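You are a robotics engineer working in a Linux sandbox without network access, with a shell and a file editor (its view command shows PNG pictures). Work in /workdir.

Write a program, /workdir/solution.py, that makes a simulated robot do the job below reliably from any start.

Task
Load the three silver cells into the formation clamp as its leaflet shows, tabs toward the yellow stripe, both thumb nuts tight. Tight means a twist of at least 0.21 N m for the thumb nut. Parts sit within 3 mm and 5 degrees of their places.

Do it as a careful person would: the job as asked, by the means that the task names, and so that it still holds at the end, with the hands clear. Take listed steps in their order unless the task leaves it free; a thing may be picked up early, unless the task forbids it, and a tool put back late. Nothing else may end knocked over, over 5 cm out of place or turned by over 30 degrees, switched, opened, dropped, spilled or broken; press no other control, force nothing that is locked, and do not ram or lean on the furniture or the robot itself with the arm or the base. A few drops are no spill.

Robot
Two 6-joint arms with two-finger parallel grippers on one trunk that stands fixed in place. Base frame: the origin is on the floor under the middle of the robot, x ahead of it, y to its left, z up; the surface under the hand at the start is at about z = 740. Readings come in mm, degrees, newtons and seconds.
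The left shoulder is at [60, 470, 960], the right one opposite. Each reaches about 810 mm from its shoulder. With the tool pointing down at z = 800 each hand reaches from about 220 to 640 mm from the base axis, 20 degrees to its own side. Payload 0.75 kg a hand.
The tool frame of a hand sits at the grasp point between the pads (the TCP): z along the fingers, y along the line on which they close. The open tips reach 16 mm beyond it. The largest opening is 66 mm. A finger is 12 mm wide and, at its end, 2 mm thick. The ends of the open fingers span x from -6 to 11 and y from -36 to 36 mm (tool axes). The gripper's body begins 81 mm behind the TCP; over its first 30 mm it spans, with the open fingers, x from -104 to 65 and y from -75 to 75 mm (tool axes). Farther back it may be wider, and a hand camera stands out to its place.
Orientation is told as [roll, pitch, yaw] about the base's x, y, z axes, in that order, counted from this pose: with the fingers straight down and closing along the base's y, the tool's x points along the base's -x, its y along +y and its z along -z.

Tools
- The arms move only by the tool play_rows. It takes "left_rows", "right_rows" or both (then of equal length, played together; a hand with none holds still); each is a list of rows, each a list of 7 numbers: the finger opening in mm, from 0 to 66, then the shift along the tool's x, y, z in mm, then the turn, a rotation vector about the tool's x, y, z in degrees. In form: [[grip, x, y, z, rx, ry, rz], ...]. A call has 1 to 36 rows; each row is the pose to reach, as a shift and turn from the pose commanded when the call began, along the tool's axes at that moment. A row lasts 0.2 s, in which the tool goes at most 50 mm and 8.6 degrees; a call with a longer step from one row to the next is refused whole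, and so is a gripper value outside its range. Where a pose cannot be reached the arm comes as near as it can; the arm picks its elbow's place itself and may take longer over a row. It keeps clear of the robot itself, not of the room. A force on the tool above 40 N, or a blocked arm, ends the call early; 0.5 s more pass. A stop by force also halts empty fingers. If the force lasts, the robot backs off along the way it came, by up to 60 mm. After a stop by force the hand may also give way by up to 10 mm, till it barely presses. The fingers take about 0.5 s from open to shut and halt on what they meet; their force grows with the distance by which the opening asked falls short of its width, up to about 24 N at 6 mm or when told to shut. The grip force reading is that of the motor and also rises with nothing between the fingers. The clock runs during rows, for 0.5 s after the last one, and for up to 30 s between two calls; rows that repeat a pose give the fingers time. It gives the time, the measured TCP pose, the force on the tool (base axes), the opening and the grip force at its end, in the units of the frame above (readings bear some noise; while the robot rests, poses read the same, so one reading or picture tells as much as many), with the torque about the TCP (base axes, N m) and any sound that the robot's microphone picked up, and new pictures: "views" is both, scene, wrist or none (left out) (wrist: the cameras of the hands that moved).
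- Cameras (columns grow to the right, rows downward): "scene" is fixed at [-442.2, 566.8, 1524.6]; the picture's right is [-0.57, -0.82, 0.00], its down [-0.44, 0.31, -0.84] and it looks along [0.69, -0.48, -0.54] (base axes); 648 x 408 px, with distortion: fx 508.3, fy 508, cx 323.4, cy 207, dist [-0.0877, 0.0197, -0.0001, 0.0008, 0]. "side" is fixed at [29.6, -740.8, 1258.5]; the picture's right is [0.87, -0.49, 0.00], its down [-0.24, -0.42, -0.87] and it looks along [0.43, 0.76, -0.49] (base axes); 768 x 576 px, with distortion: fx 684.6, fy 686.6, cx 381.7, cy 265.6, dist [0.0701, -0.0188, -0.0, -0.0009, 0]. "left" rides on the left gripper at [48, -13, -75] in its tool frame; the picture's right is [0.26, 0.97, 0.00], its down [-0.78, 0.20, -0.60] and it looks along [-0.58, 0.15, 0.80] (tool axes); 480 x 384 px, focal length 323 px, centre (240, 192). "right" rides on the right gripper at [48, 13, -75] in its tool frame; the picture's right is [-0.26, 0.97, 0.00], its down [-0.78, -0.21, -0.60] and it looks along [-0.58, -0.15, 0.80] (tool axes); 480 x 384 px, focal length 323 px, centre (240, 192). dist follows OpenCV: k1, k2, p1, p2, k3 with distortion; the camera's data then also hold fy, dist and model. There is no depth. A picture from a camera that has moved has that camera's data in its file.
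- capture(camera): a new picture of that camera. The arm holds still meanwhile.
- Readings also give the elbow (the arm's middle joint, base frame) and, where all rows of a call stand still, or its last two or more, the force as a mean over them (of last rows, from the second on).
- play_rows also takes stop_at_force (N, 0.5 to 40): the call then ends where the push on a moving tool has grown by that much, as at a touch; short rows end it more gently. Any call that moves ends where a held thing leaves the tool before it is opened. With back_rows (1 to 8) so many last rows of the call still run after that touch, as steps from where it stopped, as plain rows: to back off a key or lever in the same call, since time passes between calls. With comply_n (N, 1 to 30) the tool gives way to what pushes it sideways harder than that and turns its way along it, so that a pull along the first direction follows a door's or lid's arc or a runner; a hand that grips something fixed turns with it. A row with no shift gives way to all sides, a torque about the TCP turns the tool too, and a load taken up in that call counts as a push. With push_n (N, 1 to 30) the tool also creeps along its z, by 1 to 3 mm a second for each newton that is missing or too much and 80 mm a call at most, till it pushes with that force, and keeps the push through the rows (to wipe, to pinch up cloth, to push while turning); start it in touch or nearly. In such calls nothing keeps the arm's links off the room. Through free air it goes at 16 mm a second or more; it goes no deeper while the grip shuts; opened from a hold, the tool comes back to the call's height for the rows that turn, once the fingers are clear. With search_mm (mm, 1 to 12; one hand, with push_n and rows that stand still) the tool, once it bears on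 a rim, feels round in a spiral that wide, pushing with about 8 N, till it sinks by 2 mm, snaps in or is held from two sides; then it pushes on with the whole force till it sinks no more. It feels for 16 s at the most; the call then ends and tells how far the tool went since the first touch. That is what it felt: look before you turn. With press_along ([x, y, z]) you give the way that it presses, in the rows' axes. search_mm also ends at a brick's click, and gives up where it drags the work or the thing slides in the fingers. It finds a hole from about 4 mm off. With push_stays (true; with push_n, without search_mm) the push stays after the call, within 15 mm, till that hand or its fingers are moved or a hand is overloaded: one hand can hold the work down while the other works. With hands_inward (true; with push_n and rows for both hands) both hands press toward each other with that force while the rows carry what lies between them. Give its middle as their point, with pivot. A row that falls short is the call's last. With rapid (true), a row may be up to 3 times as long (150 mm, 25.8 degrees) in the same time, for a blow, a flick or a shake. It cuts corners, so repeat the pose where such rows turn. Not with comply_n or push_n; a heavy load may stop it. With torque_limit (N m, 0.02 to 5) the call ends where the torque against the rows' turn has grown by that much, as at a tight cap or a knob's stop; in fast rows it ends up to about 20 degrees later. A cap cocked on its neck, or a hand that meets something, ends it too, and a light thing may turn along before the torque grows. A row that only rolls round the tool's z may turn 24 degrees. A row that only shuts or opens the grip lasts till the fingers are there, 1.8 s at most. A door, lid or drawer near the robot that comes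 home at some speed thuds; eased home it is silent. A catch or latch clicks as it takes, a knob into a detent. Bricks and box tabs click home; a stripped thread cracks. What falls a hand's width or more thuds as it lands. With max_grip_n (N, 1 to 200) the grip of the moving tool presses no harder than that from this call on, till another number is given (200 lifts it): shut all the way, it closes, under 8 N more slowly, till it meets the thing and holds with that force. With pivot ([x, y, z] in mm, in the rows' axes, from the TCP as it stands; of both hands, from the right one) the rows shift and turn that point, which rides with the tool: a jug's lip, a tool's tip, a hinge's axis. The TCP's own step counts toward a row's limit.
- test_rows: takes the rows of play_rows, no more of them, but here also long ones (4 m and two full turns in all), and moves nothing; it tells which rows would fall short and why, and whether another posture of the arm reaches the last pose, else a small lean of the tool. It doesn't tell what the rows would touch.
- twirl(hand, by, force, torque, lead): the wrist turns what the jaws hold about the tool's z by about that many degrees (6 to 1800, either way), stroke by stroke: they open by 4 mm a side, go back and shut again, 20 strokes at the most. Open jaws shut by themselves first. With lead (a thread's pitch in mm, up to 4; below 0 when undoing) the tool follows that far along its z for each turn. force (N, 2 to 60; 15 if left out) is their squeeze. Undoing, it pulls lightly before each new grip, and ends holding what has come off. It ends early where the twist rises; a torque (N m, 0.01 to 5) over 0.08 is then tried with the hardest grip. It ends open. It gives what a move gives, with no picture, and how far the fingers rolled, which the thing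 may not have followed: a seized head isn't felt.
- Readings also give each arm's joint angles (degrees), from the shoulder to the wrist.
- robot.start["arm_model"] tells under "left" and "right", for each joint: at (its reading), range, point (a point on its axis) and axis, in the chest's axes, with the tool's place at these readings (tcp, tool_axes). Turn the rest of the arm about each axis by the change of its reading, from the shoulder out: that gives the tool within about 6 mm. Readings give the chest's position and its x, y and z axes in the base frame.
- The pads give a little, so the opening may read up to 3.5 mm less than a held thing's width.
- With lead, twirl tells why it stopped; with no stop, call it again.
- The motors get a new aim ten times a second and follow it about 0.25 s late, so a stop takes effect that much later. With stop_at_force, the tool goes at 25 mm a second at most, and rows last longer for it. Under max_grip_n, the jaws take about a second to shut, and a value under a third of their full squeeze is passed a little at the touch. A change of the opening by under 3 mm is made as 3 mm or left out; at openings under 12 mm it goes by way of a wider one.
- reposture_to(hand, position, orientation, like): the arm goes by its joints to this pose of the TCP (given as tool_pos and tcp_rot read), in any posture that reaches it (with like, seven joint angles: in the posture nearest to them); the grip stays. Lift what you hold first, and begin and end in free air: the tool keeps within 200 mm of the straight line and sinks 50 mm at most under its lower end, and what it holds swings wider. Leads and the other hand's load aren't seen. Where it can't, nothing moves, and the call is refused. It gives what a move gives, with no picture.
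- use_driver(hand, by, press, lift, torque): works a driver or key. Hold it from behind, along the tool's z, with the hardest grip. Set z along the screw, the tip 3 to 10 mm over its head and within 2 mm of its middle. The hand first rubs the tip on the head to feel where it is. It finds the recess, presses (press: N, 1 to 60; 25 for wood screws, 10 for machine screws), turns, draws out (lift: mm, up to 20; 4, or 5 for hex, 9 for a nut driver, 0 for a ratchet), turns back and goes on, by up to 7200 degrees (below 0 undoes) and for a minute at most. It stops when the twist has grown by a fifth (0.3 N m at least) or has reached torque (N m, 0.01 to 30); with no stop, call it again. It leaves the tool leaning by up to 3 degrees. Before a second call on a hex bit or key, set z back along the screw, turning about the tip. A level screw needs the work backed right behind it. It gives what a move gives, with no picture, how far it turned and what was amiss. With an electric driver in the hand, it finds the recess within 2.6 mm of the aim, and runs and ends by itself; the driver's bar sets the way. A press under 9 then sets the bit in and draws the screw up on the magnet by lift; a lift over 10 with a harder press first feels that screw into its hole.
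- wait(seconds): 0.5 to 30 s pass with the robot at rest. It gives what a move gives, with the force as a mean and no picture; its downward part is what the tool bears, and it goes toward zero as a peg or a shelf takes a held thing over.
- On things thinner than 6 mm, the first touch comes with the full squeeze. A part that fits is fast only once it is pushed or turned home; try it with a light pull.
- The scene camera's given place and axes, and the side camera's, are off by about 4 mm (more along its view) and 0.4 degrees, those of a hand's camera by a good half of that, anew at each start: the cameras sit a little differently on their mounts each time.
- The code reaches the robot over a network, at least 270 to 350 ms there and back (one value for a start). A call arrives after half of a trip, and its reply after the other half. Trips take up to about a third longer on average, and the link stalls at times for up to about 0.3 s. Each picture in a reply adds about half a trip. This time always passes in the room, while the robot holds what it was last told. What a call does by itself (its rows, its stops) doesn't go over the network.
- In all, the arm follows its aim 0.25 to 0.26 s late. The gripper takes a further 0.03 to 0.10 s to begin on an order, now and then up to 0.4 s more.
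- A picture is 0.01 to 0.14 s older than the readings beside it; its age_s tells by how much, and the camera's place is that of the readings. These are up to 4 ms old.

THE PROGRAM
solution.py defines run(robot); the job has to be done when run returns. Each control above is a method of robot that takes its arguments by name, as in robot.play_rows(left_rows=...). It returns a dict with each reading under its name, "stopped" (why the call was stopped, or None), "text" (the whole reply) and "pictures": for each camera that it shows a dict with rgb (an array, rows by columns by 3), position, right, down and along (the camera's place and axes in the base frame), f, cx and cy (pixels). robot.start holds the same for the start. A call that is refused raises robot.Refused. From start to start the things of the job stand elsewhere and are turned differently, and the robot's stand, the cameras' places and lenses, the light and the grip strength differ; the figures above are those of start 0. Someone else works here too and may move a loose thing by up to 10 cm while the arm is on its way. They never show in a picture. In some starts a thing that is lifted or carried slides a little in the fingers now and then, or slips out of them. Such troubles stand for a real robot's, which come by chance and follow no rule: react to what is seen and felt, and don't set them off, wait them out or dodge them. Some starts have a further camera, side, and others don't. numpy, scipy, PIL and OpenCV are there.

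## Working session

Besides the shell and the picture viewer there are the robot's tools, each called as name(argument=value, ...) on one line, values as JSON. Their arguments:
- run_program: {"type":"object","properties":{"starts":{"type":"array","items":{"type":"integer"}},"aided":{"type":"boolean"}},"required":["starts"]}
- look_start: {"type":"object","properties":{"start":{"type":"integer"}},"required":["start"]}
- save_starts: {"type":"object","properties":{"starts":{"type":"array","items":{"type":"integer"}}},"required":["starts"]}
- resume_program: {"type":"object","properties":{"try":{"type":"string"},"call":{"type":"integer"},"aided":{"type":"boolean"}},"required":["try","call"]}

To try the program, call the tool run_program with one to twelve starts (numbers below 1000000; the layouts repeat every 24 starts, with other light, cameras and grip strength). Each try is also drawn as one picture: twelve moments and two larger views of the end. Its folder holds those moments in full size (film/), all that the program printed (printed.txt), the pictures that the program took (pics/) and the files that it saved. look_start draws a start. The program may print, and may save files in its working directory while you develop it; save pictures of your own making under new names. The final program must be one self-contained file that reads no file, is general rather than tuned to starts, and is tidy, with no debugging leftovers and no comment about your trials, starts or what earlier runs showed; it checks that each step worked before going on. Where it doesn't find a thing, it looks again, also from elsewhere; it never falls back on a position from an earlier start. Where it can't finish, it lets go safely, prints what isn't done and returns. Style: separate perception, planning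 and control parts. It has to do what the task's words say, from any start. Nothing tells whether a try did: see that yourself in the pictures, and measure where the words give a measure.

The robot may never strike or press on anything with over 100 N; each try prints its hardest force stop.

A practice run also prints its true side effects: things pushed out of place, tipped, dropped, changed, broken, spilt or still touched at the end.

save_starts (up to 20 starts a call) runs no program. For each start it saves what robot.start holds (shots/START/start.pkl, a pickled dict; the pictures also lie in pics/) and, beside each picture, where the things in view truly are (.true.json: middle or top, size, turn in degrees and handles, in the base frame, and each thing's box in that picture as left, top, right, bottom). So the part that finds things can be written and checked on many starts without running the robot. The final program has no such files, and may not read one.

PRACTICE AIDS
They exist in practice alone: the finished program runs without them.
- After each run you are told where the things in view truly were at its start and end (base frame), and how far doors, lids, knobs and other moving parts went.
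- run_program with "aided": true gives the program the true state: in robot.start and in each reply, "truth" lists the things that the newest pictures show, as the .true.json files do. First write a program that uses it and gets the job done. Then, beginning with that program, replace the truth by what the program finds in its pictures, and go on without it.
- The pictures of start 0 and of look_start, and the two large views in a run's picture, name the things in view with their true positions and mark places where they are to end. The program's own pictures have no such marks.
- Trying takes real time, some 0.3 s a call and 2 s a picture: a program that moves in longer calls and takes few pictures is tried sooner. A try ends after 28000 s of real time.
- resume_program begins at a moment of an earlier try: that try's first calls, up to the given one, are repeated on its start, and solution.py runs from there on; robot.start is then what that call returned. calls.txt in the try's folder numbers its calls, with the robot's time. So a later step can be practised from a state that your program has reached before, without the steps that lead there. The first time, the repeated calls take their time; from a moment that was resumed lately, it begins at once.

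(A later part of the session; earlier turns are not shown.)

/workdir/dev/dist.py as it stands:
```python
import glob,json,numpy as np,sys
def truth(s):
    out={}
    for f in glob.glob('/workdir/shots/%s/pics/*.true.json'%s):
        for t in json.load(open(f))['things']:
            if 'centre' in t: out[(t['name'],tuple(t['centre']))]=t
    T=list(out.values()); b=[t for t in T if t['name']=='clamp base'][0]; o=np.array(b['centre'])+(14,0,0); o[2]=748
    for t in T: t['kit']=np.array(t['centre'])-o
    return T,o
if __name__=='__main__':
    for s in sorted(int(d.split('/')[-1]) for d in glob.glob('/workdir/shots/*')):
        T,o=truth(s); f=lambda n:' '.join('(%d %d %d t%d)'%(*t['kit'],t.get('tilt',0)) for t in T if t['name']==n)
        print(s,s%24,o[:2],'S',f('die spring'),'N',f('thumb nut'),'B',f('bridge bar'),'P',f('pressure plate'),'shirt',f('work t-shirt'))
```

```bash
cd /workdir && cat src/j_skills.py
```

```text
# ======================================================================
# Control: handling the parts
# ======================================================================

UNSURE = information((3, 3, 0.6), (0.8, 0.8, 3))
UNSURE_TIPPED = information((3, 3, 2), (7, 7, 7))
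ON_POSTS = information((1, 1, 3), (2.5, 2.5, 0.7))
ON_STACK = information((1, 1, 0.4), (0.4, 0.4, 0.7))
IN_POCKET = information((2, 2, 1), (2, 2, 2))
ON_THREAD = information((1, 1, 1), (0.3, 0.3, 1))
TIPS = pose(PINCH)


def bore_height(part):
    """The height of the lower mouth of a part's higher bore."""
    return part.pose[2, 3] + KINDS[part.kind].span * abs(part.pose[2, 1])


def on_posts(part, place):
    """Whether a part has its bores round the posts, the same way round as at its place."""
    offset = np.linalg.norm((part.pose - place)[:2, 3])
    depth = 2 if part.kind == "nut" and offset < 2 else 3.5
    return part.kind != "cell" and offset < 4.5 and bore_height(part) < POST_TOP - depth


def corrected_aim(aim, part, place):
    """The sideways allowance for the next go, after a part came down beside its place."""
    return shortened(aim + 0.5 * (place - part.pose)[:3, 3] * (1, 1, 0), 2.5)


class Handler(Lookout):
    """Picks parts up and puts them down."""

    def sight(self, arm, part):
        """Looks afresh at a part that is about to be picked."""
        part.firmness = UNSURE if abs(tilt_of(part.pose) - 90) > 87 else UNSURE_TIPPED
        view = self.look(arm)
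        if part.kind == "bar":
            part.firmness = UNSURE
            fit_part(view, part, self.scene.things, (10, 5, 2.5))
        if part in self.scene.parts and (part.agreement < 0.45 or part.matched < 12):
            self.scene.forget([part])
            self.scene.discover([view])
        if part not in self.scene.parts:
            raise Setback(f"the {part.kind} is not where it was")

    def close_on(self, arm, kind, width):
        arm.relax()
        arm.set_grip(0, KINDS[kind].squeeze, rows=4)
        if not -5 < arm.opening - width < 3:
            raise Setback(f"the fingers closed to {arm.opening:.0f} mm on the {kind}")

    def take(self, move):
        """Closes the fingers on a part; tells the way in which to lift it."""
        arm, part, spec, grip = move.grasp.arm, move.part, KINDS[move.part.kind], move.grasp.grip
        part.pose = move.source
        closing = (part.pose @ move.approach)[:3, 1]
        upward = unit(UP - closing * closing[2])

        def hand(height):
            return pose(height * upward) @ part.pose @ move.approach

        arm.grip, hover = move.opening, spec.height - grip.point[2] + spec.depth + 7
        self.travel(arm, hand(45))
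        self.sight(arm, part)
        shift, degrees = gap(part.pose, move.source)
        if (shift > 4 or degrees > 2) and not possible(arm, hand(3), move.opening, self.scene.relief()):
            raise Setback(f"the {part.kind} needs another grasp")
        arm.glide(hand(hover))
        self.sight(arm, part)
        arm.align(TIPS, hand(hover) @ TIPS, 30, 1.5)
        if arm.miss(TIPS, hand(hover) @ TIPS, 0) > 5:
            raise Setback(f"the hand did not get over the {part.kind}")
        arm.glide(hand(4), 6)
        if arm.sink(TIPS, hand(0) @ TIPS, push=7) > 3.3 and ground_gap(arm.tool, arm.opening) > 2.3:
            raise Setback(f"the fingers did not get down beside the {part.kind}")
        self.close_on(arm, part.kind, grip.width)
        arm.held, arm.hold, arm.slipped = part, pinched(inverse(arm.tool) @ part.pose, move.grasp), False
        return upward

    def watch(self, arm):
        """Looks with a part in the hand, and checks that it is still there."""
        if arm.opening < min(grip.width for grip in KINDS[arm.held.kind].grips) - 8:
            arm.slipped = True
            raise Setback(f"the {arm.held.kind} slipped out of the fingers")
        self.look(arm)

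    def bring(self, arm, frame):
        """Carries the part in the hand to a pose over the clamp, and checks that the clamp is there."""
        self.travel(arm, frame @ inverse(arm.hold))
        self.watch(arm)
        if self.scene.clamp_lost:
            raise Setback("the clamp is not where it was")

    def release(self, move, height=30):
        """Lets go of a part that bears on something, and rises from it."""
        arm = move.grasp.arm
        arm.relax()
        arm.held = None
        arm.set_grip(move.grasp.grip.width + 2 * FINGER_GAP, rows=3)
        arm.rise(height)

    def set_down(self, move, tool):
        """Brings the part in the hand down on the kit board, with the hand in about that pose."""
        arm = move.grasp.arm

        def hand(height):
            lowest = apply(tool @ arm.hold, SKINS[move.part.kind])[:, 2].min()
            return raised(tool, height - lowest)

        self.travel(arm, hand(20))
        self.watch(arm)
        arm.glide(hand(4), 8)
        arm.sink(TIPS, raised(tool, -2) @ TIPS)

    def put(self, move, spot):
        """Sets the part in the hand aside."""
        arm, part = move.grasp.arm, move.part
        self.set_down(move, spot @ move.grasp.tool)
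        level = swing(part.pose[:3, 2], spot[:3, 2]) @ part.pose[:3, :3]
        resting = pose((*part.pose[:2, 3], spot[2, 3]), level)
        self.release(move, 45)
        part.pose = resting
        self.sight(arm, part)

    def topple(self, move):
        """Stands the part in the hand on its edge, and lets it tip onto its foot."""
        self.set_down(move, move.destination @ inverse(move.grasp.arm.hold))
        self.release(move, 60)
        self.scene.forget([move.part])

    def enter(self, arm, over):
        """Gets the part in the hand onto the tips of the posts."""
        part, aim = arm.held, np.zeros(3)
        self.bring(arm, over(POST_TOP + 20))
        for _ in range(6):
            arm.glide(over(POST_TOP + 7) @ inverse(arm.hold))
            self.watch(arm)
            arm.align(arm.hold, pose(aim) @ over(POST_TOP + 5), KINDS[part.kind].span, 1.2)
            arm.feel(arm.hold, pose(aim) @ over(THREAD_START - (1 if part.kind == "nut" else 2)), 2.2)
            self.watch(arm)
            aim = corrected_aim(aim, part, over(0))
            if KINDS[part.kind].round and part.pose[2, 3] > THREAD_START + 0.5:
                arm.seek(3.5)
                self.watch(arm)
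            elif not on_posts(part, over(0)) and bore_height(part) < POST_TOP - 1:
                arm.feel(arm.hold, over(THREAD_START - 4), 1.2, 16)
                self.watch(arm)
            if on_posts(part, over(0)):
                return
            arm.rise(POST_TOP + 16 - part.pose[2, 3], free=False)
            self.watch(arm)
            if KINDS[part.kind].round and part.pose[2, 3] < POST_TOP - 0.5:
                return arm.relax()
        raise Setback(f"the {part.kind} did not go onto the posts")

    def lower(self, arm, over, level):
        """Works the part in the hand down the posts in stages, easing it up where it catches."""
        part, catches = arm.held, 0
        while bore_height(part) > level + 2.5 and catches < 6:
            height = part.pose[2, 3]
            if height > STUB_FOOT:
                arm.align(arm.hold, over(height), KINDS[part.kind].span, 0.8, tries=2, pressing=True)
            goal = max(level - 3, STUB_FOOT - 8 if height > STUB_FOOT - 2 else height - 22)
            arm.feel(arm.hold, over(goal), 0.8 + 0.2 * catches, 20)
            self.watch(arm)
            if bore_height(part) > goal + 5.5:
                catches += 1
                arm.glide(over(bore_height(part) + 5) @ inverse(arm.hold), 8, free=False)
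                self.watch(arm)

    def thread(self, move, over, level):
        """Lowers the part in the hand down the posts, and checks where it rests."""
        arm, part = move.grasp.arm, move.part
        self.lower(arm, over, level)
        if not on_posts(part, over(level)):
            raise Setback(f"the {part.kind} came off the posts")
        let_go, down = part.pose, KINDS[part.kind].round or bore_height(part) < level + 3
        self.release(move)
        for guess in [over(level)] if down else [over(level), let_go]:
            part.pose, part.firmness = guess, ON_STACK if down else ON_POSTS
            self.scene.observe(arm, arm.picture())
            if part.agreement > 0.5:
                break
        if not down and (part.agreement < 0.5 or bore_height(part) > level + 3):
            raise Setback(f"the {part.kind} is not down on the stack")

    def seat(self, move, place):
        """Lowers the cell in the hand into its carrier's pocket, and checks where it rests."""
        arm, part, aim = move.grasp.arm, move.part, np.zeros(3)
        self.bring(arm, raised(place(), 35))
        for _ in range(4):
            arm.glide(pose(aim + 10 * UP) @ place() @ inverse(arm.hold))
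            for _ in range(2):
                self.watch(arm)
                arm.align(arm.hold, pose(aim + 7 * UP) @ place(), KINDS[part.kind].span, 1.2)
            arm.feel(arm.hold, pose(aim - 3 * UP) @ place(), 2.0)
            self.watch(arm)
            if np.abs(difference(part.pose, place())[:3]).max() < 2:
                break
            aim = corrected_aim(aim, part, place())
            arm.rise(12, free=False)
        else:
            raise Setback("the cell did not go into its pocket")
        self.release(move)
        part.firmness = IN_POCKET
        self.look(arm)
        step = difference(part.pose, place())
        if part.agreement < 0.4 or np.abs(step[:2]).max() > 2.2 or np.degrees(np.abs(step[3:]).max()) > 2.5:
            raise Setback("the cell does not lie in its pocket")

    def withdraw(self, arm, opening):
        """Opens the fingers and rises."""
        arm.relax()
        arm.held = None
        arm.set_grip(opening)
        arm.rise(45)

    def recover(self, move):
        """Brings the hand, empty, clear of everything after a setback."""
        arm, part = move.grasp.arm, move.part
        if arm.held is not None and not arm.slipped and not on_posts(part, move.destination):
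            arm.relax()
            arm.rise(20)
            spot = Router(self.arms, self.scene, part, move.destination).spot_for(move.grasp)
            return self.put(move, move.source if spot is None else spot)
        if arm.held is not None and arm.slipped:
            self.scene.forget([part])
        self.withdraw(arm, move.opening)
        self.scene.discover([self.look(arm)])


# ======================================================================
# Control: the thumb nuts
# ======================================================================

TIGHT_TORQUE = 0.21
TORQUE_MARGIN = 0.04
AMPLE_TORQUE = 0.31
SEATING_TORQUE = 0.13
HIGHEST_SEAT = 94.0
USUAL_SEAT = 89.5
LOWEST_SEAT = 85.0
NUT_OPENING = 46.0
NUT_TIPS = 6.0


def counted_height(nut):
    """Where a nut's turns so far have brought it, had there been no stop."""
    return THREAD_START - PITCH * nut.wound / 360


class Fitter(Handler):
    """Starts, runs down and tightens thumb nuts, stroke by stroke."""

    def find_on_post(self, arm, nut):
        """Looks for a nut where it should be on its post."""
        posts = apply(self.scene.base.pose, [(0, y, 0) for y in POSTS_Y]) * (1, 1, 0)
        post = posts[np.linalg.norm(posts - nut.pose[:3, 3], axis=1).argmin()]
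        nut.pose, nut.firmness = pose(post + max(counted_height(nut), STUB_FOOT) * UP), ON_THREAD
        self.look(arm)
        if nut.agreement < 0.4:
            raise Setback("a nut is not on its post")

    def start_nut(self, move, over):
        """Turns the nut in the hand onto its thread."""
        arm, nut = move.grasp.arm, move.part
        self.enter(arm, over)
        nut.wound, _ = arm.screw(nut.pose[:3, 3], FIRST_STROKE, 15, torque_limit=0.25)
        self.release(move)
        self.find_on_post(arm, nut)

    def grip_nut(self, arm, nut, tool):
        self.find_on_post(arm, nut)
        arm.align(TIPS, pose(nut.pose[:3, 3] + NUT_TIPS * UP, tool[:3, :3]), 0, 1.3)
        self.close_on(arm, "nut", 30)

    def swing_back(self, arm, nut, degrees):
        arm.relax()
        arm.set_grip(NUT_OPENING)
        upright = angle_between(arm.tool[:3, 2], -UP) < 8
        arm.follow(arm.circling(nut.pose[:3, 3], degrees, 0), 80 if upright else 55, rapid=True)

    def stroke(self, arm, nut, tool, arc):
        """Turns a nut through an arc, by parts where it may seat; tells if it may have seated."""
        self.grip_nut(arm, nut, tool)
        wary = counted_height(nut) - PITCH * arc / 360 < HIGHEST_SEAT
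        parts, options = (int(np.ceil(arc / 80)), {"torque_limit": SEATING_TORQUE}) if wary else (1, {})
        wound = nut.wound
        for _ in range(parts):
            turned, resisted = arm.screw(nut.pose[:3, 3], arc / parts, 38, **options)
            nut.wound += turned
            resisted |= wary and arm.miss(TIPS, nut.pose, 0) > 4.5
            if resisted:
                break
        self.swing_back(arm, nut, nut.wound - wound)
        return resisted or counted_height(nut) < USUAL_SEAT

    def tighten(self, arm, nut, tool, idle):
        """Turns a seated nut on till it bears an ample twist, or the pads have slipped over a rib."""
        self.grip_nut(arm, nut, tool)
        before = arm.tool
        nut.twist = arm.wring(nut.pose[:3, 3], idle + AMPLE_TORQUE) - idle
        self.swing_back(arm, nut, -yaw_of(arm.tool[:3, :3] @ before[:3, :3].T))

    def run_down(self, arm, tool, arc, nut, until):
        """Winds a nut down to a height at most, and tightens it if it seats."""
        arm.grip = NUT_OPENING
        self.travel(arm, raised(tool, 25))
        idle, tightenings = arm.idle_twist(), 0
        self.look(arm)
        arm.glide(tool)
        while counted_height(nut) > until and tightenings < 12:
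            if nut.twist > SEATING_TORQUE or self.stroke(arm, nut, tool, arc):
                self.tighten(arm, nut, tool, idle)
                tightenings += 3 if nut.twist > SEATING_TORQUE else 1
                if nut.twist > TIGHT_TORQUE + TORQUE_MARGIN:
                    break

    def wind(self, nut, until=LOWEST_SEAT):
        """Runs a nut down with the arm that can do it best."""
        for _ in range(4):
            found = stroke_for(self.arms, nut.pose[:3, 3] + NUT_TIPS * UP)
            if found is None:
                break
            arm = found[0]
            try:
                self.run_down(*found, nut, until)
                return arm.rise(35)
            except Setback as setback:
                print(f"{setback}; trying again")
                self.withdraw(arm, NUT_OPENING)
                self.find_clamp()
        raise Setback("a nut could not be turned")


# ======================================================================
# Control: the job
# ======================================================================

# The leaflet's steps: the part, and its y and height on the clamp's base.
STEPS = [("carrier", 0, 15), ("cell", 0, 23), ("carrier", 0, 27), ("cell", 0, 35), ("carrier", 0, 39),
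         ("cell", 0, 47), ("plate", 0, 51.5), ("spring", 70, 59.5), ("spring", -70, 59.5), ("bar", 0, 85.2),
         ("nut", 70, THREAD_START), ("nut", -70, THREAD_START)]
BAR_TOP = 93.0


class Worker(Fitter):
    """Carries out the leaflet's steps."""

    def plan(self, kind, goal, failed):
        """The best first move for a part of a kind; one that lies on the clamp comes first."""
        for _ in range(3):
            if self.scene.missing(kind):
                self.search(kind)
            parts = self.scene.loose(kind)
            astray = [part for part in parts if gap(part.pose, goal)[0] < 90 and part.pose[2, 3] > BASE_TOP - 3]
            moves = [Router(self.arms, self.scene, part, goal, failed).first_move() for part in astray or parts]
            if any(moves):
                return min(filter(None, moves), key=lambda move: move.cost)
            self.scene.forget(parts)
        raise Setback(f"no {kind} was found within reach")

    def carry_out(self, move, place):
        arm, part = move.grasp.arm, move.part
        turned, level = inverse(place()) @ move.destination, place()[2, 3]

        def over(height):
            return raised(place(), height - level) @ turned

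        threaded = move.final and on_posts(part, place()) and gap(move.source, move.destination)[1] < 30
        upward = self.take(move)
        if not threaded:
            arm.rise(28, upward)
        self.watch(arm)
        if not move.final:
            return self.topple(move) if move.topples else self.put(move, move.destination)
        if part.kind == "cell":
            self.seat(move, place)
        elif part.kind == "nut":
            self.start_nut(move, over)
        else:
            if not threaded:
                self.enter(arm, over)
            self.thread(move, over, level)
        part.placed = True

    def attempt(self, move, place):
        """Carries out a move, and leaves the hand empty however it goes; tells if it went well."""
        try:
            self.carry_out(move, place)
            return True
        except Setback as setback:
            print(f"{setback}; trying again")
        for _ in range(3):
            try:
                self.recover(move)
                return False
            except Setback as setback:
                print(f"{setback}; backing off")
        raise Setback(f"the {move.grasp.arm.side} hand could not be got clear")

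    def do_step(self, kind, y, z):
        carriers = [part for part in self.scene.parts if part.kind == "carrier" and part.placed]

        def place():
            under = max(carriers, key=lambda part: part.pose[2, 3]) if kind == "cell" else self.scene.base
            return flat_pose(*apply(under.pose, (0, y, 0))[:2], z, yaw_of(under.pose))

        failed = []
        for _ in range(12):
            if self.clamp_doubted:
                self.find_clamp()
            move = self.plan(kind, place(), failed)
            if not self.attempt(move, place):
                failed.append(move.grasp)
            if move.part.placed:
                return move.part
        raise Setback(f"the {kind} could not be put in place")

    def do_nuts(self):
        """The nuts go down by turns, so that the bar stays level, till neither turns any farther."""
        first = self.do_step(*STEPS[-2])
        self.wind(first, BAR_TOP)
        second = self.do_step(*STEPS[-1])
        self.wind(second)
        self.wind(first)
        for nut in 2 * [second, first]:
            wound = nut.wound
            self.wind(nut)
            if nut.wound - wound < 90 and min(first.twist, second.twist) >= TIGHT_TORQUE:
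                return
        raise Setback(f"the nuts bore {first.twist:.2f} and {second.twist:.2f} N m")

    def work(self):
        self.survey()
        for step in STEPS[:-2]:
            self.do_step(*step)
        self.do_nuts()

    def clear_hands(self):
        for arm in self.arms:
            try:
                if arm.held is not None:
                    self.withdraw(arm, arm.opening + 2 * FINGER_GAP)
                self.park(arm)
            except Setback as setback:
                print(setback)


def run(robot):
    worker = Worker(robot)
    try:
        worker.work()
        print("Done: the three cells are loaded and both thumb nuts are tight.")
    except Exception as trouble:
        placed = sum(part.placed for part in worker.scene.parts)
        left = [f"the {kind}" for kind, _, _ in STEPS[placed:]] + ["tightening the nuts"]
        print(f"Stopped: {trouble}. Not done: {', '.join(left)}.")
    worker.clear_hands()
```

```bash
cd /workdir && cat dev/devlog.py build.sh dev/lg.sh; cat dev/smoke.py; cat dev/t_plan2.py; cat dev/edit.py; ls dev; ls runs/034_start48 | head -30; cat runs/034_start48/printed.txt | tail -20; cat runs/034_start50/printed.txt | tail
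```

```text
import pickle as _pickle, time as _time, traceback as _tb
_OUT=open('log.txt','w',buffering=1)
def dlog(*a):
    print('[%d/%d t%d]'%(len(ROBOT.log)-1,ROBOT.npic,ROBOT.log[-1][2].get('time_s',0)),*a,file=_OUT)
def fp(T):
    return '(%.1f %.1f %.1f y%.1f t%.1f)'%(*T[:3,3],yaw_of(T),tilt_of(T))
def overlay(view,things,k=2):
    im=cv2.resize(np.ascontiguousarray(view.rgb[:,:,::-1].astype(np.uint8)),None,fx=k,fy=k,interpolation=cv2.INTER_CUBIC)
    eye=view.camera[:3,3]
    for t in things:
        for s in t.solids:
            l,_,_=s.visible_edges(apply(inverse(t.pose),eye)); X=apply(t.pose,l)
            if not len(X): continue
            ok=~hidden(X,eye,things,t)&view.shows(view.project(X))&(apply(inverse(view.camera),X)[:,2]>20)
            for p in view.project(X[ok]): cv2.circle(im,(int((p[0]+.5)*k),int((p[1]+.5)*k)),1,(0,0,255),-1)
        e=t.expected; m=match_edges(view,t,things,2.5); t.expected=e
        if len(m):
            r,b,_=edge_equations(view,t,m); ok=np.abs(r)<1.25*np.hypot(1,MODEL_ERROR*np.linalg.norm(b[:,:3],axis=1))
            for p in view.project(apply(t.pose,m[ok,:3])): cv2.circle(im,(int((p[0]+.5)*k),int((p[1]+.5)*k)),1,(0,255,0),-1)
    return im
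class _Logged:
    def __init__(s,r): s._r=r; s.start=r.start; s.Refused=r.Refused; s.log=[('start',{},s._pack(r.start))]; s.npic=0
    def _pack(s,d):
        d=dict(d); d['pictures']={c:{**p,'rgb':None} for c,p in d.get('pictures',{}).items() if c in('left','right')}; return d
    def __getattr__(s,n):
        def call(**kw):
            try: res=getattr(s._r,n)(**kw)
            except s.Refused as e: s.log.append((n,kw,{'refused':str(e)})); raise
            s.log.append((n,kw,s._pack(res))); s.npic+=n=='capture'
            if res.get('stopped'): dlog('STOPPED',n,res['stopped'])
            ex=[l for l in res.get('text','').split('\n') if not l.startswith(('stops so far','time_s','left_','right_','chest','left joints','right joints')) and n!='capture']
            if ex: dlog('TEXT',n,' | '.join(ex)[:600])
            return res
        return call
if 'Worker' in globals():
    _observe=Scene.observe
    def _obs(self,arm,picture,*a,**k):
        pred=arm.calibration.true_tool(arm.reading); v=_observe(self,arm,picture,*a,**k); d=difference(arm.tool,pred)
        dlog('look',arm.side[0],'(%.0f %.0f %.0f)'%tuple(apply(arm.tool,PINCH)),'corr %.1f %.1f %.1f'%tuple(d[:3]),' '.join('%s %d/%d'%(t.kind[:3],t.matched,t.expected) for t in self.things if t.expected>15),'|',' '.join(t.kind[:3]+fp(t.pose) for t in self.things[1:] if (t is arm.held or t.placed or t is self.base) and t.matched>25))
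        if SAVE: cv2.imwrite('ov_%03d.jpg'%ROBOT.npic,overlay(self.view(arm,picture,v.camera),self.things),[cv2.IMWRITE_JPEG_QUALITY,85])
        return v
    Scene.observe=_obs
    _discover=Scene.discover
    def _disc(self,*a,**k):
        old=list(self.parts); t=_time.process_time(); r=_discover(self,*a,**k)
        dlog('discover %.1fs'%(_time.process_time()-t),' '.join('%s%s %d/%d'%(p.kind,fp(p.pose),p.matched,p.expected) for p in self.parts if p not in old)); return r
    Scene.discover=_disc
    def _wrap(cls,name,fmt):
        f=getattr(cls,name)
        def g(self,*a,**k):
            n=len(ROBOT.log); r=f(self,*a,**k); dlog(name,fmt(self,r,*a,**k),'(%d calls)'%(len(ROBOT.log)-n)); return r
        setattr(cls,name,g)
    def _err(arm,frame,target):
        d=-difference(target,arm.tool@frame); return '%s %s'%(d[:3].round(1).tolist(),np.degrees(d[3:]).round(1).tolist())
    _wrap(Arm,'align',lambda s,r,fr,t,*a,**k:'%s %s'%(r,_err(s,fr,t)))
    _wrap(Arm,'sink',lambda s,r,fr,t,*a,**k:'%s z=%.1f F=%s'%(_err(s,fr,t),(s.tool@fr)[2,3],s.reply[s.side+'_wrist_force']))
    _wrap(Arm,'feel',lambda s,r,fr,t,*a,**k:'%s z=%.1f F=%s'%(_err(s,fr,t),(s.tool@fr)[2,3],s.reply[s.side+'_wrist_force']))
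    _wrap(Arm,'glide',lambda s,r,g,*a,**k:_err(s,TIPS,g@TIPS))
    _wrap(Worker,'recover',lambda s,r,*a:'!!! recovered')
    _wrap(Arm,'screw',lambda s,r,c,*a,**k:'%s%s -> %.0f %s tips %s tw=%.2f open %.1f'%(a,list(k.values()),*r,((s.tool@TIPS)[:3,3]-c).round(1).tolist(),s.twist,s.opening))
    _wrap(Worker,'swing_back',lambda s,r,arm,nut,d:'%.0f h=%.1f tips %s'%(d,counted_height(nut),((arm.tool@TIPS)[:3,3]-nut.pose[:3,3]).round(1).tolist()))
    _wrap(Arm,'idle_twist',lambda s,r:'%.3f'%r)
    _wrap(Worker,'tighten',lambda s,r,arm,nut,*a:'net %.2f'%nut.twist)
    _wr=Arm.wring
    def _wring(self,c,e):
        n=len(ROBOT.log); t0=(self.tool@TIPS)[:3,3]; r=_wr(self,c,e)
        dlog('wring',[round(-float(np.dot(x[2][self.side+'_wrist_torque'],self.reading[:3,2])),2) for x in ROBOT.log[n:]],'open',[x[2][self.side+'_gripper_width'] for x in ROBOT.log[n:]],'tips',(t0-c).round(1).tolist(),((self.tool@TIPS)[:3,3]-c).round(1).tolist()); return r
    Arm.wring=_wring
    _wrap(Worker,'find_clamp',lambda s,r:'!!! '+fp(s.scene.base.pose))
    _work=Worker.work
    def _wk(self):
        try: _work(self)
        except Exception: dlog(_tb.format_exc()); raise
    Worker.work=_wk
    _sf=stroke_for
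    def stroke_for(*a):
        r=_sf(*a); dlog('stroke_for',r and (r[0].side,fp(r[1]),r[2])); return r
    _wd=Worker.wind
    def _wind(self,*a): ckpt(self,'wind'); r=_wd(self,*a); dlog('=== wind',a[0].twist); return r
    Worker.wind=_wind
    _wrap(Arm,'set_grip',lambda s,r,*a,**k:'%s -> %.1f f=%.1f'%(a,s.opening,s.reply[s.side+'_grip_force']))
    _wrap(Worker,'plan',lambda s,m,*a,**k:'=== %s %s grip%s lean %.0f skew %.0f cost %.1f final %s %s -> %s'%(m.part.kind,m.grasp.arm.side,m.grasp.grip.point,angle_between(m.grasp.tool[:3,2],-UP),gap(m.approach,m.grasp.tool)[1],m.cost,m.final,fp(m.source),fp(m.destination)))
    _fh=Scene.follow_held
    def _held(self,arm,view):
        h=arm.hold; _fh(self,arm,view); d=difference(arm.hold,h); dlog('  held %d/%d change'%(arm.held.matched,arm.held.expected),d[:3].round(1).tolist(),np.degrees(d[3:]).round(1).tolist(),'open %.1f'%arm.opening)
    Scene.follow_held=_held
    _trim=Arm.trim
    def _tr(self,frame,step,*a,**k):
        b=self.tool@frame; r=_trim(self,frame,step,*a,**k); d=difference(self.tool@frame,b)
        print('[%d] trim'%(len(ROBOT.log)-1),step[:3].round(1).tolist(),np.degrees(step[3:]).round(1).tolist(),'got',d[:3].round(1).tolist(),np.degrees(d[3:]).round(1).tolist(),'at',fp(self.tool@frame),'lead',(self.command-self.joints).round(2).tolist(),self.reply[self.side+'_wrist_force'],file=_FINE); return r
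    Arm.trim=_tr
    _FINE=open('fine.txt','w',buffering=1)
    def ckpt(w,tag=''):
        import io
        class P(_pickle.Pickler):
            def persistent_id(s,o):
                if o is ROBOT: return 'robot'
                if isinstance(o,type) and globals().get(o.__name__) is o and o.__module__==Worker.__module__: return o.__name__
        g=w.scene.ground; w.scene.ground=g.astype(np.float16); b=io.BytesIO(); P(b).dump(w); w.scene.ground=g
        import zlib; n=len(ROBOT.log)-1+OFFSET; open('ck_%04d.bin'%n,'wb').write(zlib.compress(b.getvalue())); dlog('CKPT',n,tag)
    def restore(path):
        import io,zlib
        global OFFSET
        class U(_pickle.Unpickler):
            def persistent_load(s,p): return ROBOT if p=='robot' else globals()[p]
        w=U(io.BytesIO(zlib.decompress(open(path,'rb').read()))).load(); w.scene.ground=w.scene.ground.astype(np.float32); OFFSET=int(path[-8:-4]); globals()['W']=w; return w
    _ds=Worker.do_step
    def _step(self,*a): ckpt(self,a); return _ds(self,*a)
    Worker.do_step=_step
OFFSET=0
def _init(self,*a): Exception.__init__(self,*a); dlog('!!! SETBACK',*a)
Setback.__init__=_init
SAVE=True
_run=run
def run(robot):
    r=_Logged(robot); globals()['ROBOT']=r
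    try: _run(r)
    except Exception: dlog(_tb.format_exc()); raise
    finally:
        if type(robot).__name__!='Replay': _pickle.dump(r.log,open('calls.pkl','wb'))
        print('cpu %.0f'%_time.process_time())
#!/bin/bash
# usage: build.sh [dev files...]
cd /workdir; cat src/*.py "$@" > solution.py; python3 -c "
import ast;ast.parse(open('/workdir/solution.py').read())"
#!/bin/bash
# lg.sh run from to [width]: log lines between two call numbers
awk -v a=$2 -v b=$3 '{split(substr($1,2),x,"/"); if (x[1]+0>=a && x[1]+0<=b) print}' /workdir/runs/$1/log.txt | grep -v -E "CKPT|TEXT" | sed -E 's/ t[0-9]+\]/]/; s/ \([0-9]+ calls\)//; s/, / /g' | cut -c1-${4:-200}
"""Runs the control code (devlog build) against an ideal kinematic robot with perception stubbed, to catch slips of the pen."""
import sys,os,time,shutil; sys.path.insert(0,'/workdir/dev')
os.makedirs('/tmp/smoke%s'%sys.argv[1],exist_ok=True); os.chdir('/tmp/smoke%s'%sys.argv[1])
from t_plan2 import *
w,V=scene(sys.argv[1]); rng=np.random.default_rng(int(sys.argv[2]) if len(sys.argv)>2 else 0); P_FAIL=float(sys.argv[3]) if len(sys.argv)>3 else 0
class Replay:
    class Refused(Exception): pass
    def __init__(s):
        s.start=dict(w.arms[0].reply); s.start['pictures']={}; s.t=0; s.state=dict(s.start); s.n=0
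        for a in w.arms:
            for k in ('_tool_pos','_tcp_rot'): s.state[a.side+k]=a.reply[a.side+k]
    def capture(s,camera): s.t+=.6; return {'pictures':{camera:{'rgb':None}}}
    def play_rows(s,**kw):
        side='left' if 'left_rows' in kw else 'right'; a=[x for x in w.arms if x.side==side][0]; rows=np.array(kw[side+'_rows']); assert 1<=len(rows)<=36
        d=np.diff(np.vstack([np.zeros(7),rows]),axis=0); k=3 if kw.get('rapid') else 1
        R=Rotation.from_rotvec(np.radians(np.vstack([np.zeros(3),rows[:,4:]]))); dr=np.degrees((R[:-1].inv()*R[1:]).magnitude())
        if np.linalg.norm(d[:,1:4],axis=1).max()>50*k or dr.max()>8.6*k: print('  long row',dr.max().round(1),np.linalg.norm(d[:,1:4],axis=1).max().round(),kw.keys())
        s.t+=.2*len(rows)+.85
        T=a.kinematics.tool(a.command)@pose(rows[-1,1:4],rotation(np.radians(rows[-1,4:]))); q=a.kinematics.joints(T); lead=np.clip(q-a.joints,a.SAG-a.PLAY/2,a.SAG+a.PLAY/2)
        T=a.kinematics.tool(q-lead); st=s.state=dict(s.state); st[side+'_tool_pos']=T[:3,3].tolist(); st[side+'_tcp_rot']=Rotation.from_matrix(T[:3,:3]@FINGERS_DOWN.T).as_euler('xyz',degrees=True).tolist()
        g=rows[-1,0]; st[side+'_gripper_width']=g if g>0 else WIDTH[0]-.5; st['stopped']=None; st['text']=''; st['time_s']=s.t
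        nuts=[p for p in w.scene.parts if p.kind=='nut' and np.linalg.norm(p.pose[:3,3]-apply(a.tool,PINCH))<25]
        seated=g==0 and nuts and counted_height(nuts[0])<90
        st[side+'_wrist_torque']=(-(0.45 if seated else 0.1)*T[:3,2]).tolist()
        if seated and kw.get('torque_limit'): st['stopped']='torque'; st[side+'_tool_pos']=a.reply[side+'_tool_pos']; st[side+'_tcp_rot']=a.reply[side+'_tcp_rot']
        elif rng.random()<P_FAIL: st['stopped']='the held thing left the tool' if a.held and rng.random()<.5 else 'force'
        return st
WIDTH=[0]; _c=Handler.close_on
def close_on(self,arm,kind,width): WIDTH[0]=width; _c(self,arm,kind,width)
Handler.close_on=close_on
def observe(self,arm,picture):
    for t in self.things: t.expected=t.matched=100
    arm.read(arm.reply); return V[0]
Scene.observe=observe; LOST=[]; _f=Scene.forget
def forget(self,parts): _f(self,parts); LOST.extend(parts)
def discover(self,views):
    while LOST:
        p=LOST.pop(); sp=free_spots(p.kind,self.relief(),np.eye(4)); sp=sp[sp[:,0,3]<60]; p.pose=sp[rng.integers(len(sp))]; self.parts.append(p)
Scene.forget=forget; Scene.discover=discover; Scene.find_clamp=lambda s,v:None; Scene.follow_held=None
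Lookout.survey=lambda s:None
R=Replay(); S.Worker=Worker
def _init(self,robot):
    self.__dict__=w.__dict__; self.robot=robot
    for a in self.arms: a.robot=robot; a.reset_command()
Worker.__init__=_init
t=time.time(); S.run(R); print('sim %.0f s, real %.0f s'%(R.t,time.time()-t))
"""Plans whole jobs from the surveyed scenes of a batch."""
import sys,time; sys.path.insert(0,'/workdir/dev')
from survey_views import *
import os
def scene(s):
    f='/workdir/cache/sv_%s.pkl'%s
    if not os.path.exists(f):
        w,V=survey('031_start'+s); w.scene.parts=[]; w.scene.ground=Relief([w.scene.board]).heights; w.scene.discover(V)
        for v in V: v.paints={}
        pickle.dump((w,V),open(f,'wb'))
    w,V=pickle.load(open(f,'rb')); sc=w.scene
    for a in w.arms: a.kinematics.limits[2,0]=max(a.kinematics.limits[2,0],np.degrees(a.kinematics.slopes[1]-a.kinematics.slopes[0])+LEAST_BEND)
    sc.clutter=Clutter(); sc.map_ground(V,trunk_heights(w.arms[0]))
    return w,V
def txt(m,n,k):
    f=lambda T:'%d'%round(angle_between(T[:3,2],-UP)); a,b=f(m.source@m.approach),f(m.destination@m.grasp.tool); sk=gap(m.approach,m.grasp.tool)[1]
    return ('[%.0f]'%m.cost if n==0 else '+')+m.grasp.arm.side[0].upper()+['','l','e','e'][KINDS[k].grips.index(m.grasp.grip)]+a+('>'+b if a!=b else '')+('s%d'%round(sk) if sk>1 else '')
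if __name__=='__main__':
  for s in sys.argv[1:]:
    w,V=scene(s); sc=w.scene; out=[]; t=time.time()
    for k,y,z in STEPS:
        x=k[:2]+':'
        for n in range(5):
            ms=[m for m in (Router(w.arms,sc,p,flat_pose(0,y,z)).first_move() for p in sc.loose(k)) if m]
            if not ms: x+='NONE!!'+str([fp(p.pose) for p in sc.loose(k)]); break
            m=min(ms,key=lambda m:m.cost); x+=txt(m,n,k); m.part.pose=m.destination
            if m.final: m.part.placed=True; break
        out.append(x)
    print(s,'%.0fs'%(time.time()-t),' '.join(out),flush=True)
def sub(f,a,b):
    f=f if '/' in f else '/workdir/src/'+f
    s=open(f).read(); assert s.count(a)==1,(f,s.count(a),a); open(f,'w').write(s.replace(a,b))
def between(f,a,b,new):
    """replace from the start of a up to (not including) b (None: end of file)"""
    f=f if '/' in f else '/workdir/src/'+f
    s=open(f).read(); assert s.count(a)==1,(f,s.count(a),a); i=s.index(a); j=len(s) if b is None else s.index(b,i+1); open(f,'w').write(s[:i]+new+s[j:])
D.pkl
body.py
cams11.pkl
ck.py
devlog.py
dist.py
edit.py
exp1.py
exp10.py
exp11.py
exp12.py
exp13.py
exp14.py
exp15.py
exp16.py
exp17.py
exp18.py
exp19.py
exp2.py
exp3.py
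exp4.py
exp5.py
exp6.py
exp7.py
exp8.py
exp9.py
geo.py
kin0.py
lg.sh
lib0.py
mk_nutset.py
mont.py
ov.py
replay.py
sh.sh
shadow.py
shapes0.py
smoke.py
survey_views.py
t1.py
t10.py
t2.py
t3.py
t4.py
t5.py
t6.py
t7.py
t7b.py
t8.py
t9.py
t_bar0.py
t_barbias.py
t_barfix.py
t_base.py
t_basemove.py
t_body.py
t_body2.py
t_body3.py
t_body4.py
t_crop.py
t_disc.py
t_enter.py
t_first.py
t_flip.py
t_hull.py
t_hull2.py
t_k.py
t_kit.py
t_kit2.py
t_lead.py
t_nut.py
t_nut2.py
t_nut3.py
t_nut4.py
t_paint.py
t_plan.py
t_plan2.py
t_plate.py
t_plate2.py
t_plate3.py
t_plate4.py
t_survey.py
t_view.py
trk0.py
u1.py
u2.py
calls.pkl
calls.txt
ck_0028.bin
ck_0064.bin
ck_0091.bin
ck_0124.bin
ck_0150.bin
ck_0180.bin
ck_0205.bin
ck_0237.bin
ck_0287.bin
film
film.png
fine.txt
log.txt
ov_001.jpg
ov_002.jpg
ov_003.jpg
ov_004.jpg
ov_005.jpg
ov_006.jpg
ov_007.jpg
ov_008.jpg
ov_009.jpg
ov_010.jpg
ov_011.jpg
ov_012.jpg
ov_013.jpg
ov_014.jpg
ov_015.jpg
the spring is not where it was; trying again
the spring is not where it was; trying again
Stopped: no spring was found within reach. Not done: the spring, the bar, the nut, the nut, tightening the nuts.
cpu 305
Stopped: no spring was found within reach. Not done: the spring, the bar, the nut, the nut, tightening the nuts.
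cpu 83
```

```bash
cd /workdir && cat dev/ck.py dev/shadow.py dev/survey_views.py; python3 dev/dist.py; ls runs/034_start50 | grep ck_; grep -E "plan|discover|SETBACK" runs/034_start50/log.txt | tail -22 | cut -c1-260
```

```text
import sys,io,zlib,pickle,numpy as np,glob
sys.path.insert(0,'/workdir')
import solution as S
class Rob: Refused=RuntimeError
def load(path):
    class U(pickle.Unpickler):
        def persistent_load(s,p): return Rob() if p=='robot' else getattr(S,p)
    w=U(io.BytesIO(zlib.decompress(open(path,'rb').read()))).load(); w.scene.ground=w.scene.ground.astype(np.float32); return w
"""Feeds a run's logged replies to a restored worker (no decisions)."""
import sys,pickle,glob,io,zlib,numpy as np,cv2
sys.path.insert(0,'/workdir'); np.set_printoptions(suppress=True,linewidth=160,precision=2)
import solution as S
from solution import *
def fp(T): return '(%.1f %.1f %.1f y%.1f t%.1f)'%(*T[:3,3],yaw_of(T),tilt_of(T))
class Run:
    def __init__(s,run):
        s.dir='/workdir/runs/'+run; s.log=pickle.load(open(s.dir+'/calls.pkl','rb'))
        s.pics=[p for p in sorted(glob.glob(s.dir+'/pics/*.png')+glob.glob(s.dir+'/pics/*.jpg'),key=lambda p:int(p.split('/')[-1].split('_')[0])) if not p.split('/')[-1].startswith('000')]
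        s.n={}; k=0
        for i,(n,kw,res) in enumerate(s.log):
            if n=='capture': s.n[i]=k; k+=1
        s.pics=s.pics[-k:] or [p for p in sorted(glob.glob(s.dir+'/raw/*')) if not p.split('/')[-1].startswith('000') and not p.endswith('json')][-k:]
    def picture(s,i):
        side=s.log[i][1]['camera']; p=dict(s.log[i][2]['pictures'][side]); p['rgb']=(cv2.imread(s.pics[s.n[i]]) if s.pics else s.from_overlay(s.n[i]+1))[:,:,::-1].copy(); return side,p
    def from_overlay(s,k):
        im=cv2.imread(s.dir+'/ov_%03d.jpg'%k); return cv2.resize(cv2.medianBlur(im,7),None,fx=.5,fy=.5,interpolation=cv2.INTER_AREA)
    def restore(s,n):
        class U(pickle.Unpickler):
            def persistent_load(u,p): return None if p=='robot' else getattr(S,p)
        w=U(io.BytesIO(zlib.decompress(open(s.dir+'/ck_%04d.bin'%n,'rb').read()))).load(); w.scene.ground=w.scene.ground.astype(np.float32); return w
    def feed(s,w,a,b,after=None):
        for i in range(a+1,b+1):
            n,kw,res=s.log[i]
            if n=='capture':
                side,p=s.picture(i); arm=[x for x in w.arms if x.side==side][0]; v=w.scene.observe(arm,p)
                if after: after(i,arm,v)
            else:
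                for arm in w.arms:
                    if arm.side+'_rows' in kw: arm.read(res)
"""Survey views of logged runs, with the calibration reached at the first checkpoint."""
import sys,glob,os; sys.path.insert(0,'/workdir/dev')
from shadow import *
def survey(run):
    R=Run(run); n=int(sorted(glob.glob(R.dir+'/ck_*.bin'))[0][-8:-4]); w=R.restore(n); views=[]
    for i in range(1,n+1):
        nm,kw,res=R.log[i]
        if nm=='capture':
            if not os.path.exists(R.dir+'/ov_%03d.jpg'%(R.n[i]+1)): continue
            side,p=R.picture(i); arm=[x for x in w.arms if x.side==side][0]
            v=w.scene.observe(arm,p); v.side=side; v.high=arm.tool[2,3]>235; views.append(v)
        else:
            for arm in w.arms:
                if arm.side+'_rows' in kw: arm.read(res)
    return w,[v for v in views if not v.high]
if __name__=='__main__':
    from mont import mont
    ims=[]
    for s in sys.argv[1:]:
        w,V=survey('031_start'+s); print(s,len(V),[(k,w.scene.missing(k)) for k in KINDS if w.scene.missing(k)],[fp(p.pose) for p in w.scene.parts if KINDS[p.kind].round])
        ims+=[cv2.resize(V[k].rgb[:,:,::-1].astype(np.uint8),None,fx=.62,fy=.62,interpolation=cv2.INTER_AREA) for k in (0,1,2,3,4)]
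    mont(ims,5,'/workdir/pics/m.png')
0 0 [485. -30.] S (-210 -33 1 t90) (-83 -387 4 t0) N (32 -327 3 t40) (144 -257 7 t0) B (-145 0 4 t0) P (100 0 4 t0) shirt 
1 1 [ 535. -130.] S (-189 -295 12 t0) (-86 -90 12 t0) N (71 -259 7 t0) (-80 -313 7 t0) B (-164 19 4 t0) P (100 0 4 t0) shirt 
2 2 [ 485. -130.] S (-202 -281 4 t0) (-88 -372 4 t0) N (-29 -278 7 t0) (129 -267 7 t0) B (-140 -20 4 t0) P (100 0 4 t0) shirt 
3 3 [485. -30.] S (-203 -189 4 t0) (-10 -330 4 t0) N (-87 -301 7 t0) (35 -265 7 t0) B (-195 21 2 t31) P (100 0 4 t0) shirt 
4 4 [485. -80.] S (-205 -147 4 t0) (149 -200 12 t0) N (60 -333 0 t8) (58 -267 7 t0) B (-103 -19 4 t0) P (100 0 4 t0) shirt 
5 5 [485. -30.] S (-177 -298 12 t0) (100 -349 4 t0) N (-43 -284 7 t0) (156 -226 4 t48) B (-180 -7 4 t0) P (100 0 4 t0) shirt 
6 6 [435. -80.] S (-87 -2 12 t0) (4 -268 12 t0) N (-129 -306 7 t0) (13 -314 7 t0) B (-145 0 4 t0) P (100 0 4 t0) shirt (-1 -464 38 t0)
7 7 [485. -80.] S (-154 -309 12 t0) (-14 -334 4 t0) N (140 -391 -1 t0) (-99 -53 7 t0) B (-145 0 4 t0) P (100 0 4 t0) shirt 
8 8 [485. -30.] S (-205 -4 4 t0) (170 -213 1 t90) N (159 -293 2 t34) (97 -308 7 t0) B (-145 0 4 t0) P (100 0 4 t0) shirt 
9 9 [ 535. -130.] S (-209 -251 1 t90) (-105 -253 12 t0) N (-1 -312 7 t0) (144 -210 7 t0) B (-125 -25 4 t0) P (100 0 4 t0) shirt 
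10 10 [485. -30.] S (-204 -230 4 t0) (-134 -302 12 t0) N (-66 -326 4 t46) (49 -291 7 t0) B (-158 -7 4 t0) P (100 0 4 t0) shirt 
11 11 [485. -30.] S (-150 -309 12 t0) (-87 -87 12 t0) N (-16 -305 7 t0) (109 -312 7 t0) B (-145 0 4 t0) P (100 0 4 t0) shirt (-1 -464 38 t0)
12 12 [435. -80.] S (-204 -5 4 t0) (159 -233 4 t0) N (-38 -306 7 t0) (61 -295 7 t0) B (-145 0 4 t0) P (141 -24 4 t0) shirt 
13 13 [435. -30.] S (-140 -282 12 t0) (-107 -299 12 t0) N (67 -320 7 t0) (158 -324 0 t10) B (-115 30 4 t0) P (100 52 4 t0) shirt (-1 -464 38 t0)
14 14 [435. -30.] S (-141 -261 12 t0) (-32 -310 12 t0) N (108 -325 4 t49) (100 -273 7 t0) B (-129 29 4 t0) P (100 0 4 t0) shirt (-1 -464 38 t0)
15 15 [ 485. -130.] S (-202 -193 4 t0) (165 -119 4 t0) N (142 -258 7 t0) (13 -316 7 t0) B (-144 31 4 t0) P (140 24 4 t0) shirt 
16 16 [ 535. -130.] S (-202 -78 4 t0) (90 -264 12 t0) N (139 -257 7 t0) (2 -327 3 t41) B (-145 0 4 t0) P (100 0 4 t0) shirt 
17 17 [485. -30.] S (-187 -297 12 t0) (-27 -277 12 t0) N (156 -238 4 t44) (-51 -327 3 t41) B (-148 -29 4 t0) P (100 0 4 t0) shirt (-1 -463 38 t0)
18 18 [485. -30.] S (-149 -332 4 t0) (-83 -319 12 t0) N (158 -210 3 t38) (84 -309 7 t0) B (-198 -7 2 t15) P (100 0 4 t0) shirt (-1 -464 38 t0)
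19 19 [485.  20.] S (-105 15 12 t0) (177 -315 1 t90) N (-22 -302 7 t0) (-93 -72 7 t0) B (-196 20 2 t17) P (100 0 4 t0) shirt 
20 20 [ 485. -130.] S (-205 -281 4 t0) (99 -319 12 t0) N (2 -257 7 t0) (160 -245 0 t10) B (-131 -29 4 t0) P (100 0 4 t0) shirt (-1 -464 38 t0)
21 21 [485. -30.] S (-108 0 12 t0) (-98 -268 12 t0) N (146 -301 7 t0) (74 -287 7 t0) B (-145 0 4 t0) P (100 0 4 t0) shirt 
22 22 [ 485. -130.] S (-187 -249 12 t0) (121 -301 12 t0) N (158 -250 3 t37) (71 -314 7 t0) B (-145 0 4 t0) P (100 0 4 t0) shirt 
23 23 [ 485. -130.] S (-184 41 12 t0) (-98 -299 12 t0) N (67 -259 7 t0) (144 -396 -1 t0) B (-145 0 4 t0) P (100 0 4 t0) shirt (-1 -464 38 t0)
1000 16 [ 535. -130.] S (-202 -78 4 t0) (90 -264 12 t0) N (139 -257 7 t0) (2 -327 3 t41) B (-145 0 4 t0) P (100 0 4 t0) shirt 
1001 17 [485. -30.] S (-187 -297 12 t0) (-27 -277 12 t0) N (156 -238 4 t44) (-51 -327 3 t41) B (-148 -29 4 t0) P (100 0 4 t0) shirt (-1 -464 38 t0)
1002 18 [485. -30.] S (-149 -332 4 t0) (-83 -319 12 t0) N (158 -210 3 t38) (84 -309 7 t0) B (-198 -7 2 t15) P (100 0 4 t0) shirt (-1 -464 38 t0)
1003 19 [485.  20.] S (-105 15 12 t0) (177 -315 1 t90) N (-22 -302 7 t0) (-93 -72 7 t0) B (-196 20 2 t17) P (100 0 4 t0) shirt (-1 -464 38 t0)
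1004 20 [ 485. -130.] S (-205 -281 4 t0) (99 -319 12 t0) N (2 -257 7 t0) (160 -245 0 t10) B (-131 -29 4 t0) P (100 0 4 t0) shirt (-1 -464 38 t0)
1005 21 [485. -30.] S (-108 0 12 t0) (-98 -268 12 t0) N (146 -301 7 t0) (74 -287 7 t0) B (-145 0 4 t0) P (100 0 4 t0) shirt 
1006 22 [ 485. -130.] S (-187 -249 12 t0) (121 -301 12 t0) N (158 -250 3 t37) (71 -314 7 t0) B (-145 0 4 t0) P (100 0 4 t0) shirt (-1 -464 38 t0)
1007 23 [ 485. -130.] S (-184 41 12 t0) (-98 -299 12 t0) N (67 -259 7 t0) (144 -396 -1 t0) B (-145 0 4 t0) P (100 0 4 t0) shirt (-1 -464 38 t0)
1008 0 [485. -30.] S (-210 -33 1 t90) (-83 -387 4 t0) N (32 -327 3 t40) (144 -257 7 t0) B (-145 0 4 t0) P (100 0 4 t0) shirt 
1009 1 [ 535. -130.] S (-189 -295 12 t0) (-86 -90 12 t0) N (71 -259 7 t0) (-80 -313 7 t0) B (-164 19 4 t0) P (100 0 4 t0) shirt 
1010 2 [ 485. -130.] S (-202 -281 4 t0) (-88 -373 4 t0) N (-29 -278 7 t0) (129 -267 7 t0) B (-140 -20 4 t0) P (100 0 4 t0) shirt (-1 -464 38 t0)
1011 3 [485. -30.] S (-203 -189 4 t0) (-10 -330 4 t0) N (-87 -301 7 t0) (35 -265 7 t0) B (-195 21 2 t31) P (100 0 4 t0) shirt 
1012 4 [485. -80.] S (-205 -147 4 t0) (149 -200 12 t0) N (60 -333 0 t8) (58 -267 7 t0) B (-103 -19 4 t0) P (100 0 4 t0) shirt (-1 -463 38 t0)
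1013 5 [485. -30.] S (-177 -298 12 t0) (100 -349 4 t0) N (-43 -284 7 t0) (156 -226 4 t48) B (-180 -7 4 t0) P (100 0 4 t0) shirt 
1014 6 [435. -80.] S (-87 -2 12 t0) (4 -268 12 t0) N (-129 -306 7 t0) (13 -314 7 t0) B (-145 0 4 t0) P (100 0 4 t0) shirt (-1 -464 38 t0)
1015 7 [485. -80.] S (-154 -309 12 t0) (-13 -334 4 t0) N (140 -391 -1 t0) (-99 -53 7 t0) B (-145 0 4 t0) P (100 0 4 t0) shirt (-1 -463 38 t0)
1016 8 [485. -30.] S (-205 -4 4 t0) (171 -213 1 t90) N (159 -293 2 t34) (97 -308 7 t0) B (-145 0 4 t0) P (100 0 4 t0) shirt 
1017 9 [ 535. -130.] S (-209 -250 1 t90) (-105 -253 12 t0) N (-1 -312 7 t0) (144 -210 7 t0) B (-125 -25 4 t0) P (100 0 4 t0) shirt 
1018 10 [485. -30.] S (-204 -230 4 t0) (-134 -302 12 t0) N (-66 -326 4 t46) (49 -291 7 t0) B (-158 -7 4 t0) P (100 0 4 t0) shirt (-1 -464 38 t0)
1019 11 [485. -30.] S (-150 -309 12 t0) (-87 -87 12 t0) N (-16 -305 7 t0) (109 -312 7 t0) B (-145 0 4 t0) P (100 0 4 t0) shirt 
ck_0028.bin
ck_0083.bin
ck_0106.bin
ck_0185.bin
ck_0208.bin
ck_0273.bin
ck_0296.bin
ck_0323.bin
ck_0374.bin
[28/12 t72] discover 25.6s carrier(-8.0 215.6 -0.2 y-0.0 t0.0) 763/874 carrier(-180.1 290.7 -0.1 y-7.2 t0.0) 552/666 carrier(100.7 215.5 -0.1 y0.1 t0.1) 585/674 cell(-120.8 -175.5 6.2 y0.1 t0.1) 653/730 cell(-12.0 -175.5 6.3 y0.2 t0.0) 598/734 cell(96.6 -175.4
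[28/12 t72] plan === carrier left grip(0, -12.0, 4.5) lean 0 skew 0 cost 6.0 final False (-180.1 290.7 -0.1 y-7.2 t0.0) -> (-151.0 111.0 0.0 y-60.0 t0.0) (0 calls)
[49/17 t0] plan === carrier right grip(0, -12.0, 4.5) lean 0 skew 0 cost 1.0 final True (-151.3 108.2 -0.7 y-59.6 t0.2) -> (-0.4 -0.2 15.0 y0.0 t0.0) (0 calls)
[83/29 t0] plan === cell right grip(0, -12.0, 2) lean 0 skew 0 cost 1.0 final True (-120.4 -176.3 6.3 y-0.0 t0.0) -> (-0.1 -0.3 23.0 y-0.3 t0.0) (0 calls)
[106/37 t0] plan === carrier left grip(0, -12.0, 4.5) lean 4 skew 0 cost 6.1 final False (-8.1 215.9 -0.2 y-0.2 t0.1) -> (-123.0 139.0 0.0 y-75.0 t0.0) (0 calls)
[129/42 t0] plan === carrier right grip(0, -12.0, 4.5) lean 0 skew 0 cost 1.0 final True (-123.6 138.4 -0.3 y-74.8 t0.3) -> (-0.6 -0.6 27.0 y0.1 t0.0) (0 calls)
[185/61 t0] plan === cell right grip(0, -12.0, 2) lean 0 skew 0 cost 1.0 final True (-12.2 -176.2 6.4 y0.2 t0.0) -> (-0.5 -0.0 35.0 y0.0 t0.0) (0 calls)
[208/69 t0] plan === carrier left grip(-37, 30, 4.5) lean 12 skew 0 cost 8.1 final False (100.5 216.1 -0.0 y0.1 t0.2) -> (-151.0 111.0 0.0 y-45.0 t0.0) (0 calls)
[229/74 t0] plan === carrier right grip(0, -12.0, 4.5) lean 0 skew 0 cost 1.0 final True (-149.2 107.7 -0.1 y-45.8 t0.2) -> (-0.5 -0.3 39.0 y-0.2 t0.0) (0 calls)
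[273/90 t0] plan === cell right grip(0, -12.0, 2) lean 0 skew 0 cost 1.0 final True (96.4 -175.4 6.3 y-0.1 t0.0) -> (-0.2 -0.7 47.0 y-0.3 t0.0) (0 calls)
[296/98 t0] plan === plate right grip(-37, 30, 4.5) lean 16 skew 0 cost 6.8 final True (112.1 -1.0 0.3 y0.0 t0.3) -> (-0.3 -0.6 51.5 y-0.1 t0.0) (0 calls)
[323/108 t0] plan === spring right grip(0, 0, 14) lean 16 skew 0 cost 1.6 final True (-203.0 -282.3 -9.0 y0.0 t0.0) -> (-0.0 69.4 59.5 y104.9 t0.0) (0 calls)
[381/130 t0] discover 1.0s spring(-89.4 -373.3 -8.9 y-11.8 t0.0) 168/193
[387/133 t0] discover 1.0s spring(-89.5 -373.3 -8.9 y-15.9 t0.0) 187/204
[387/133 t0] !!! SETBACK no spring was found within reach
    move = self.plan(kind, place(), failed)
  File "solution.py", line 2331, in plan
```

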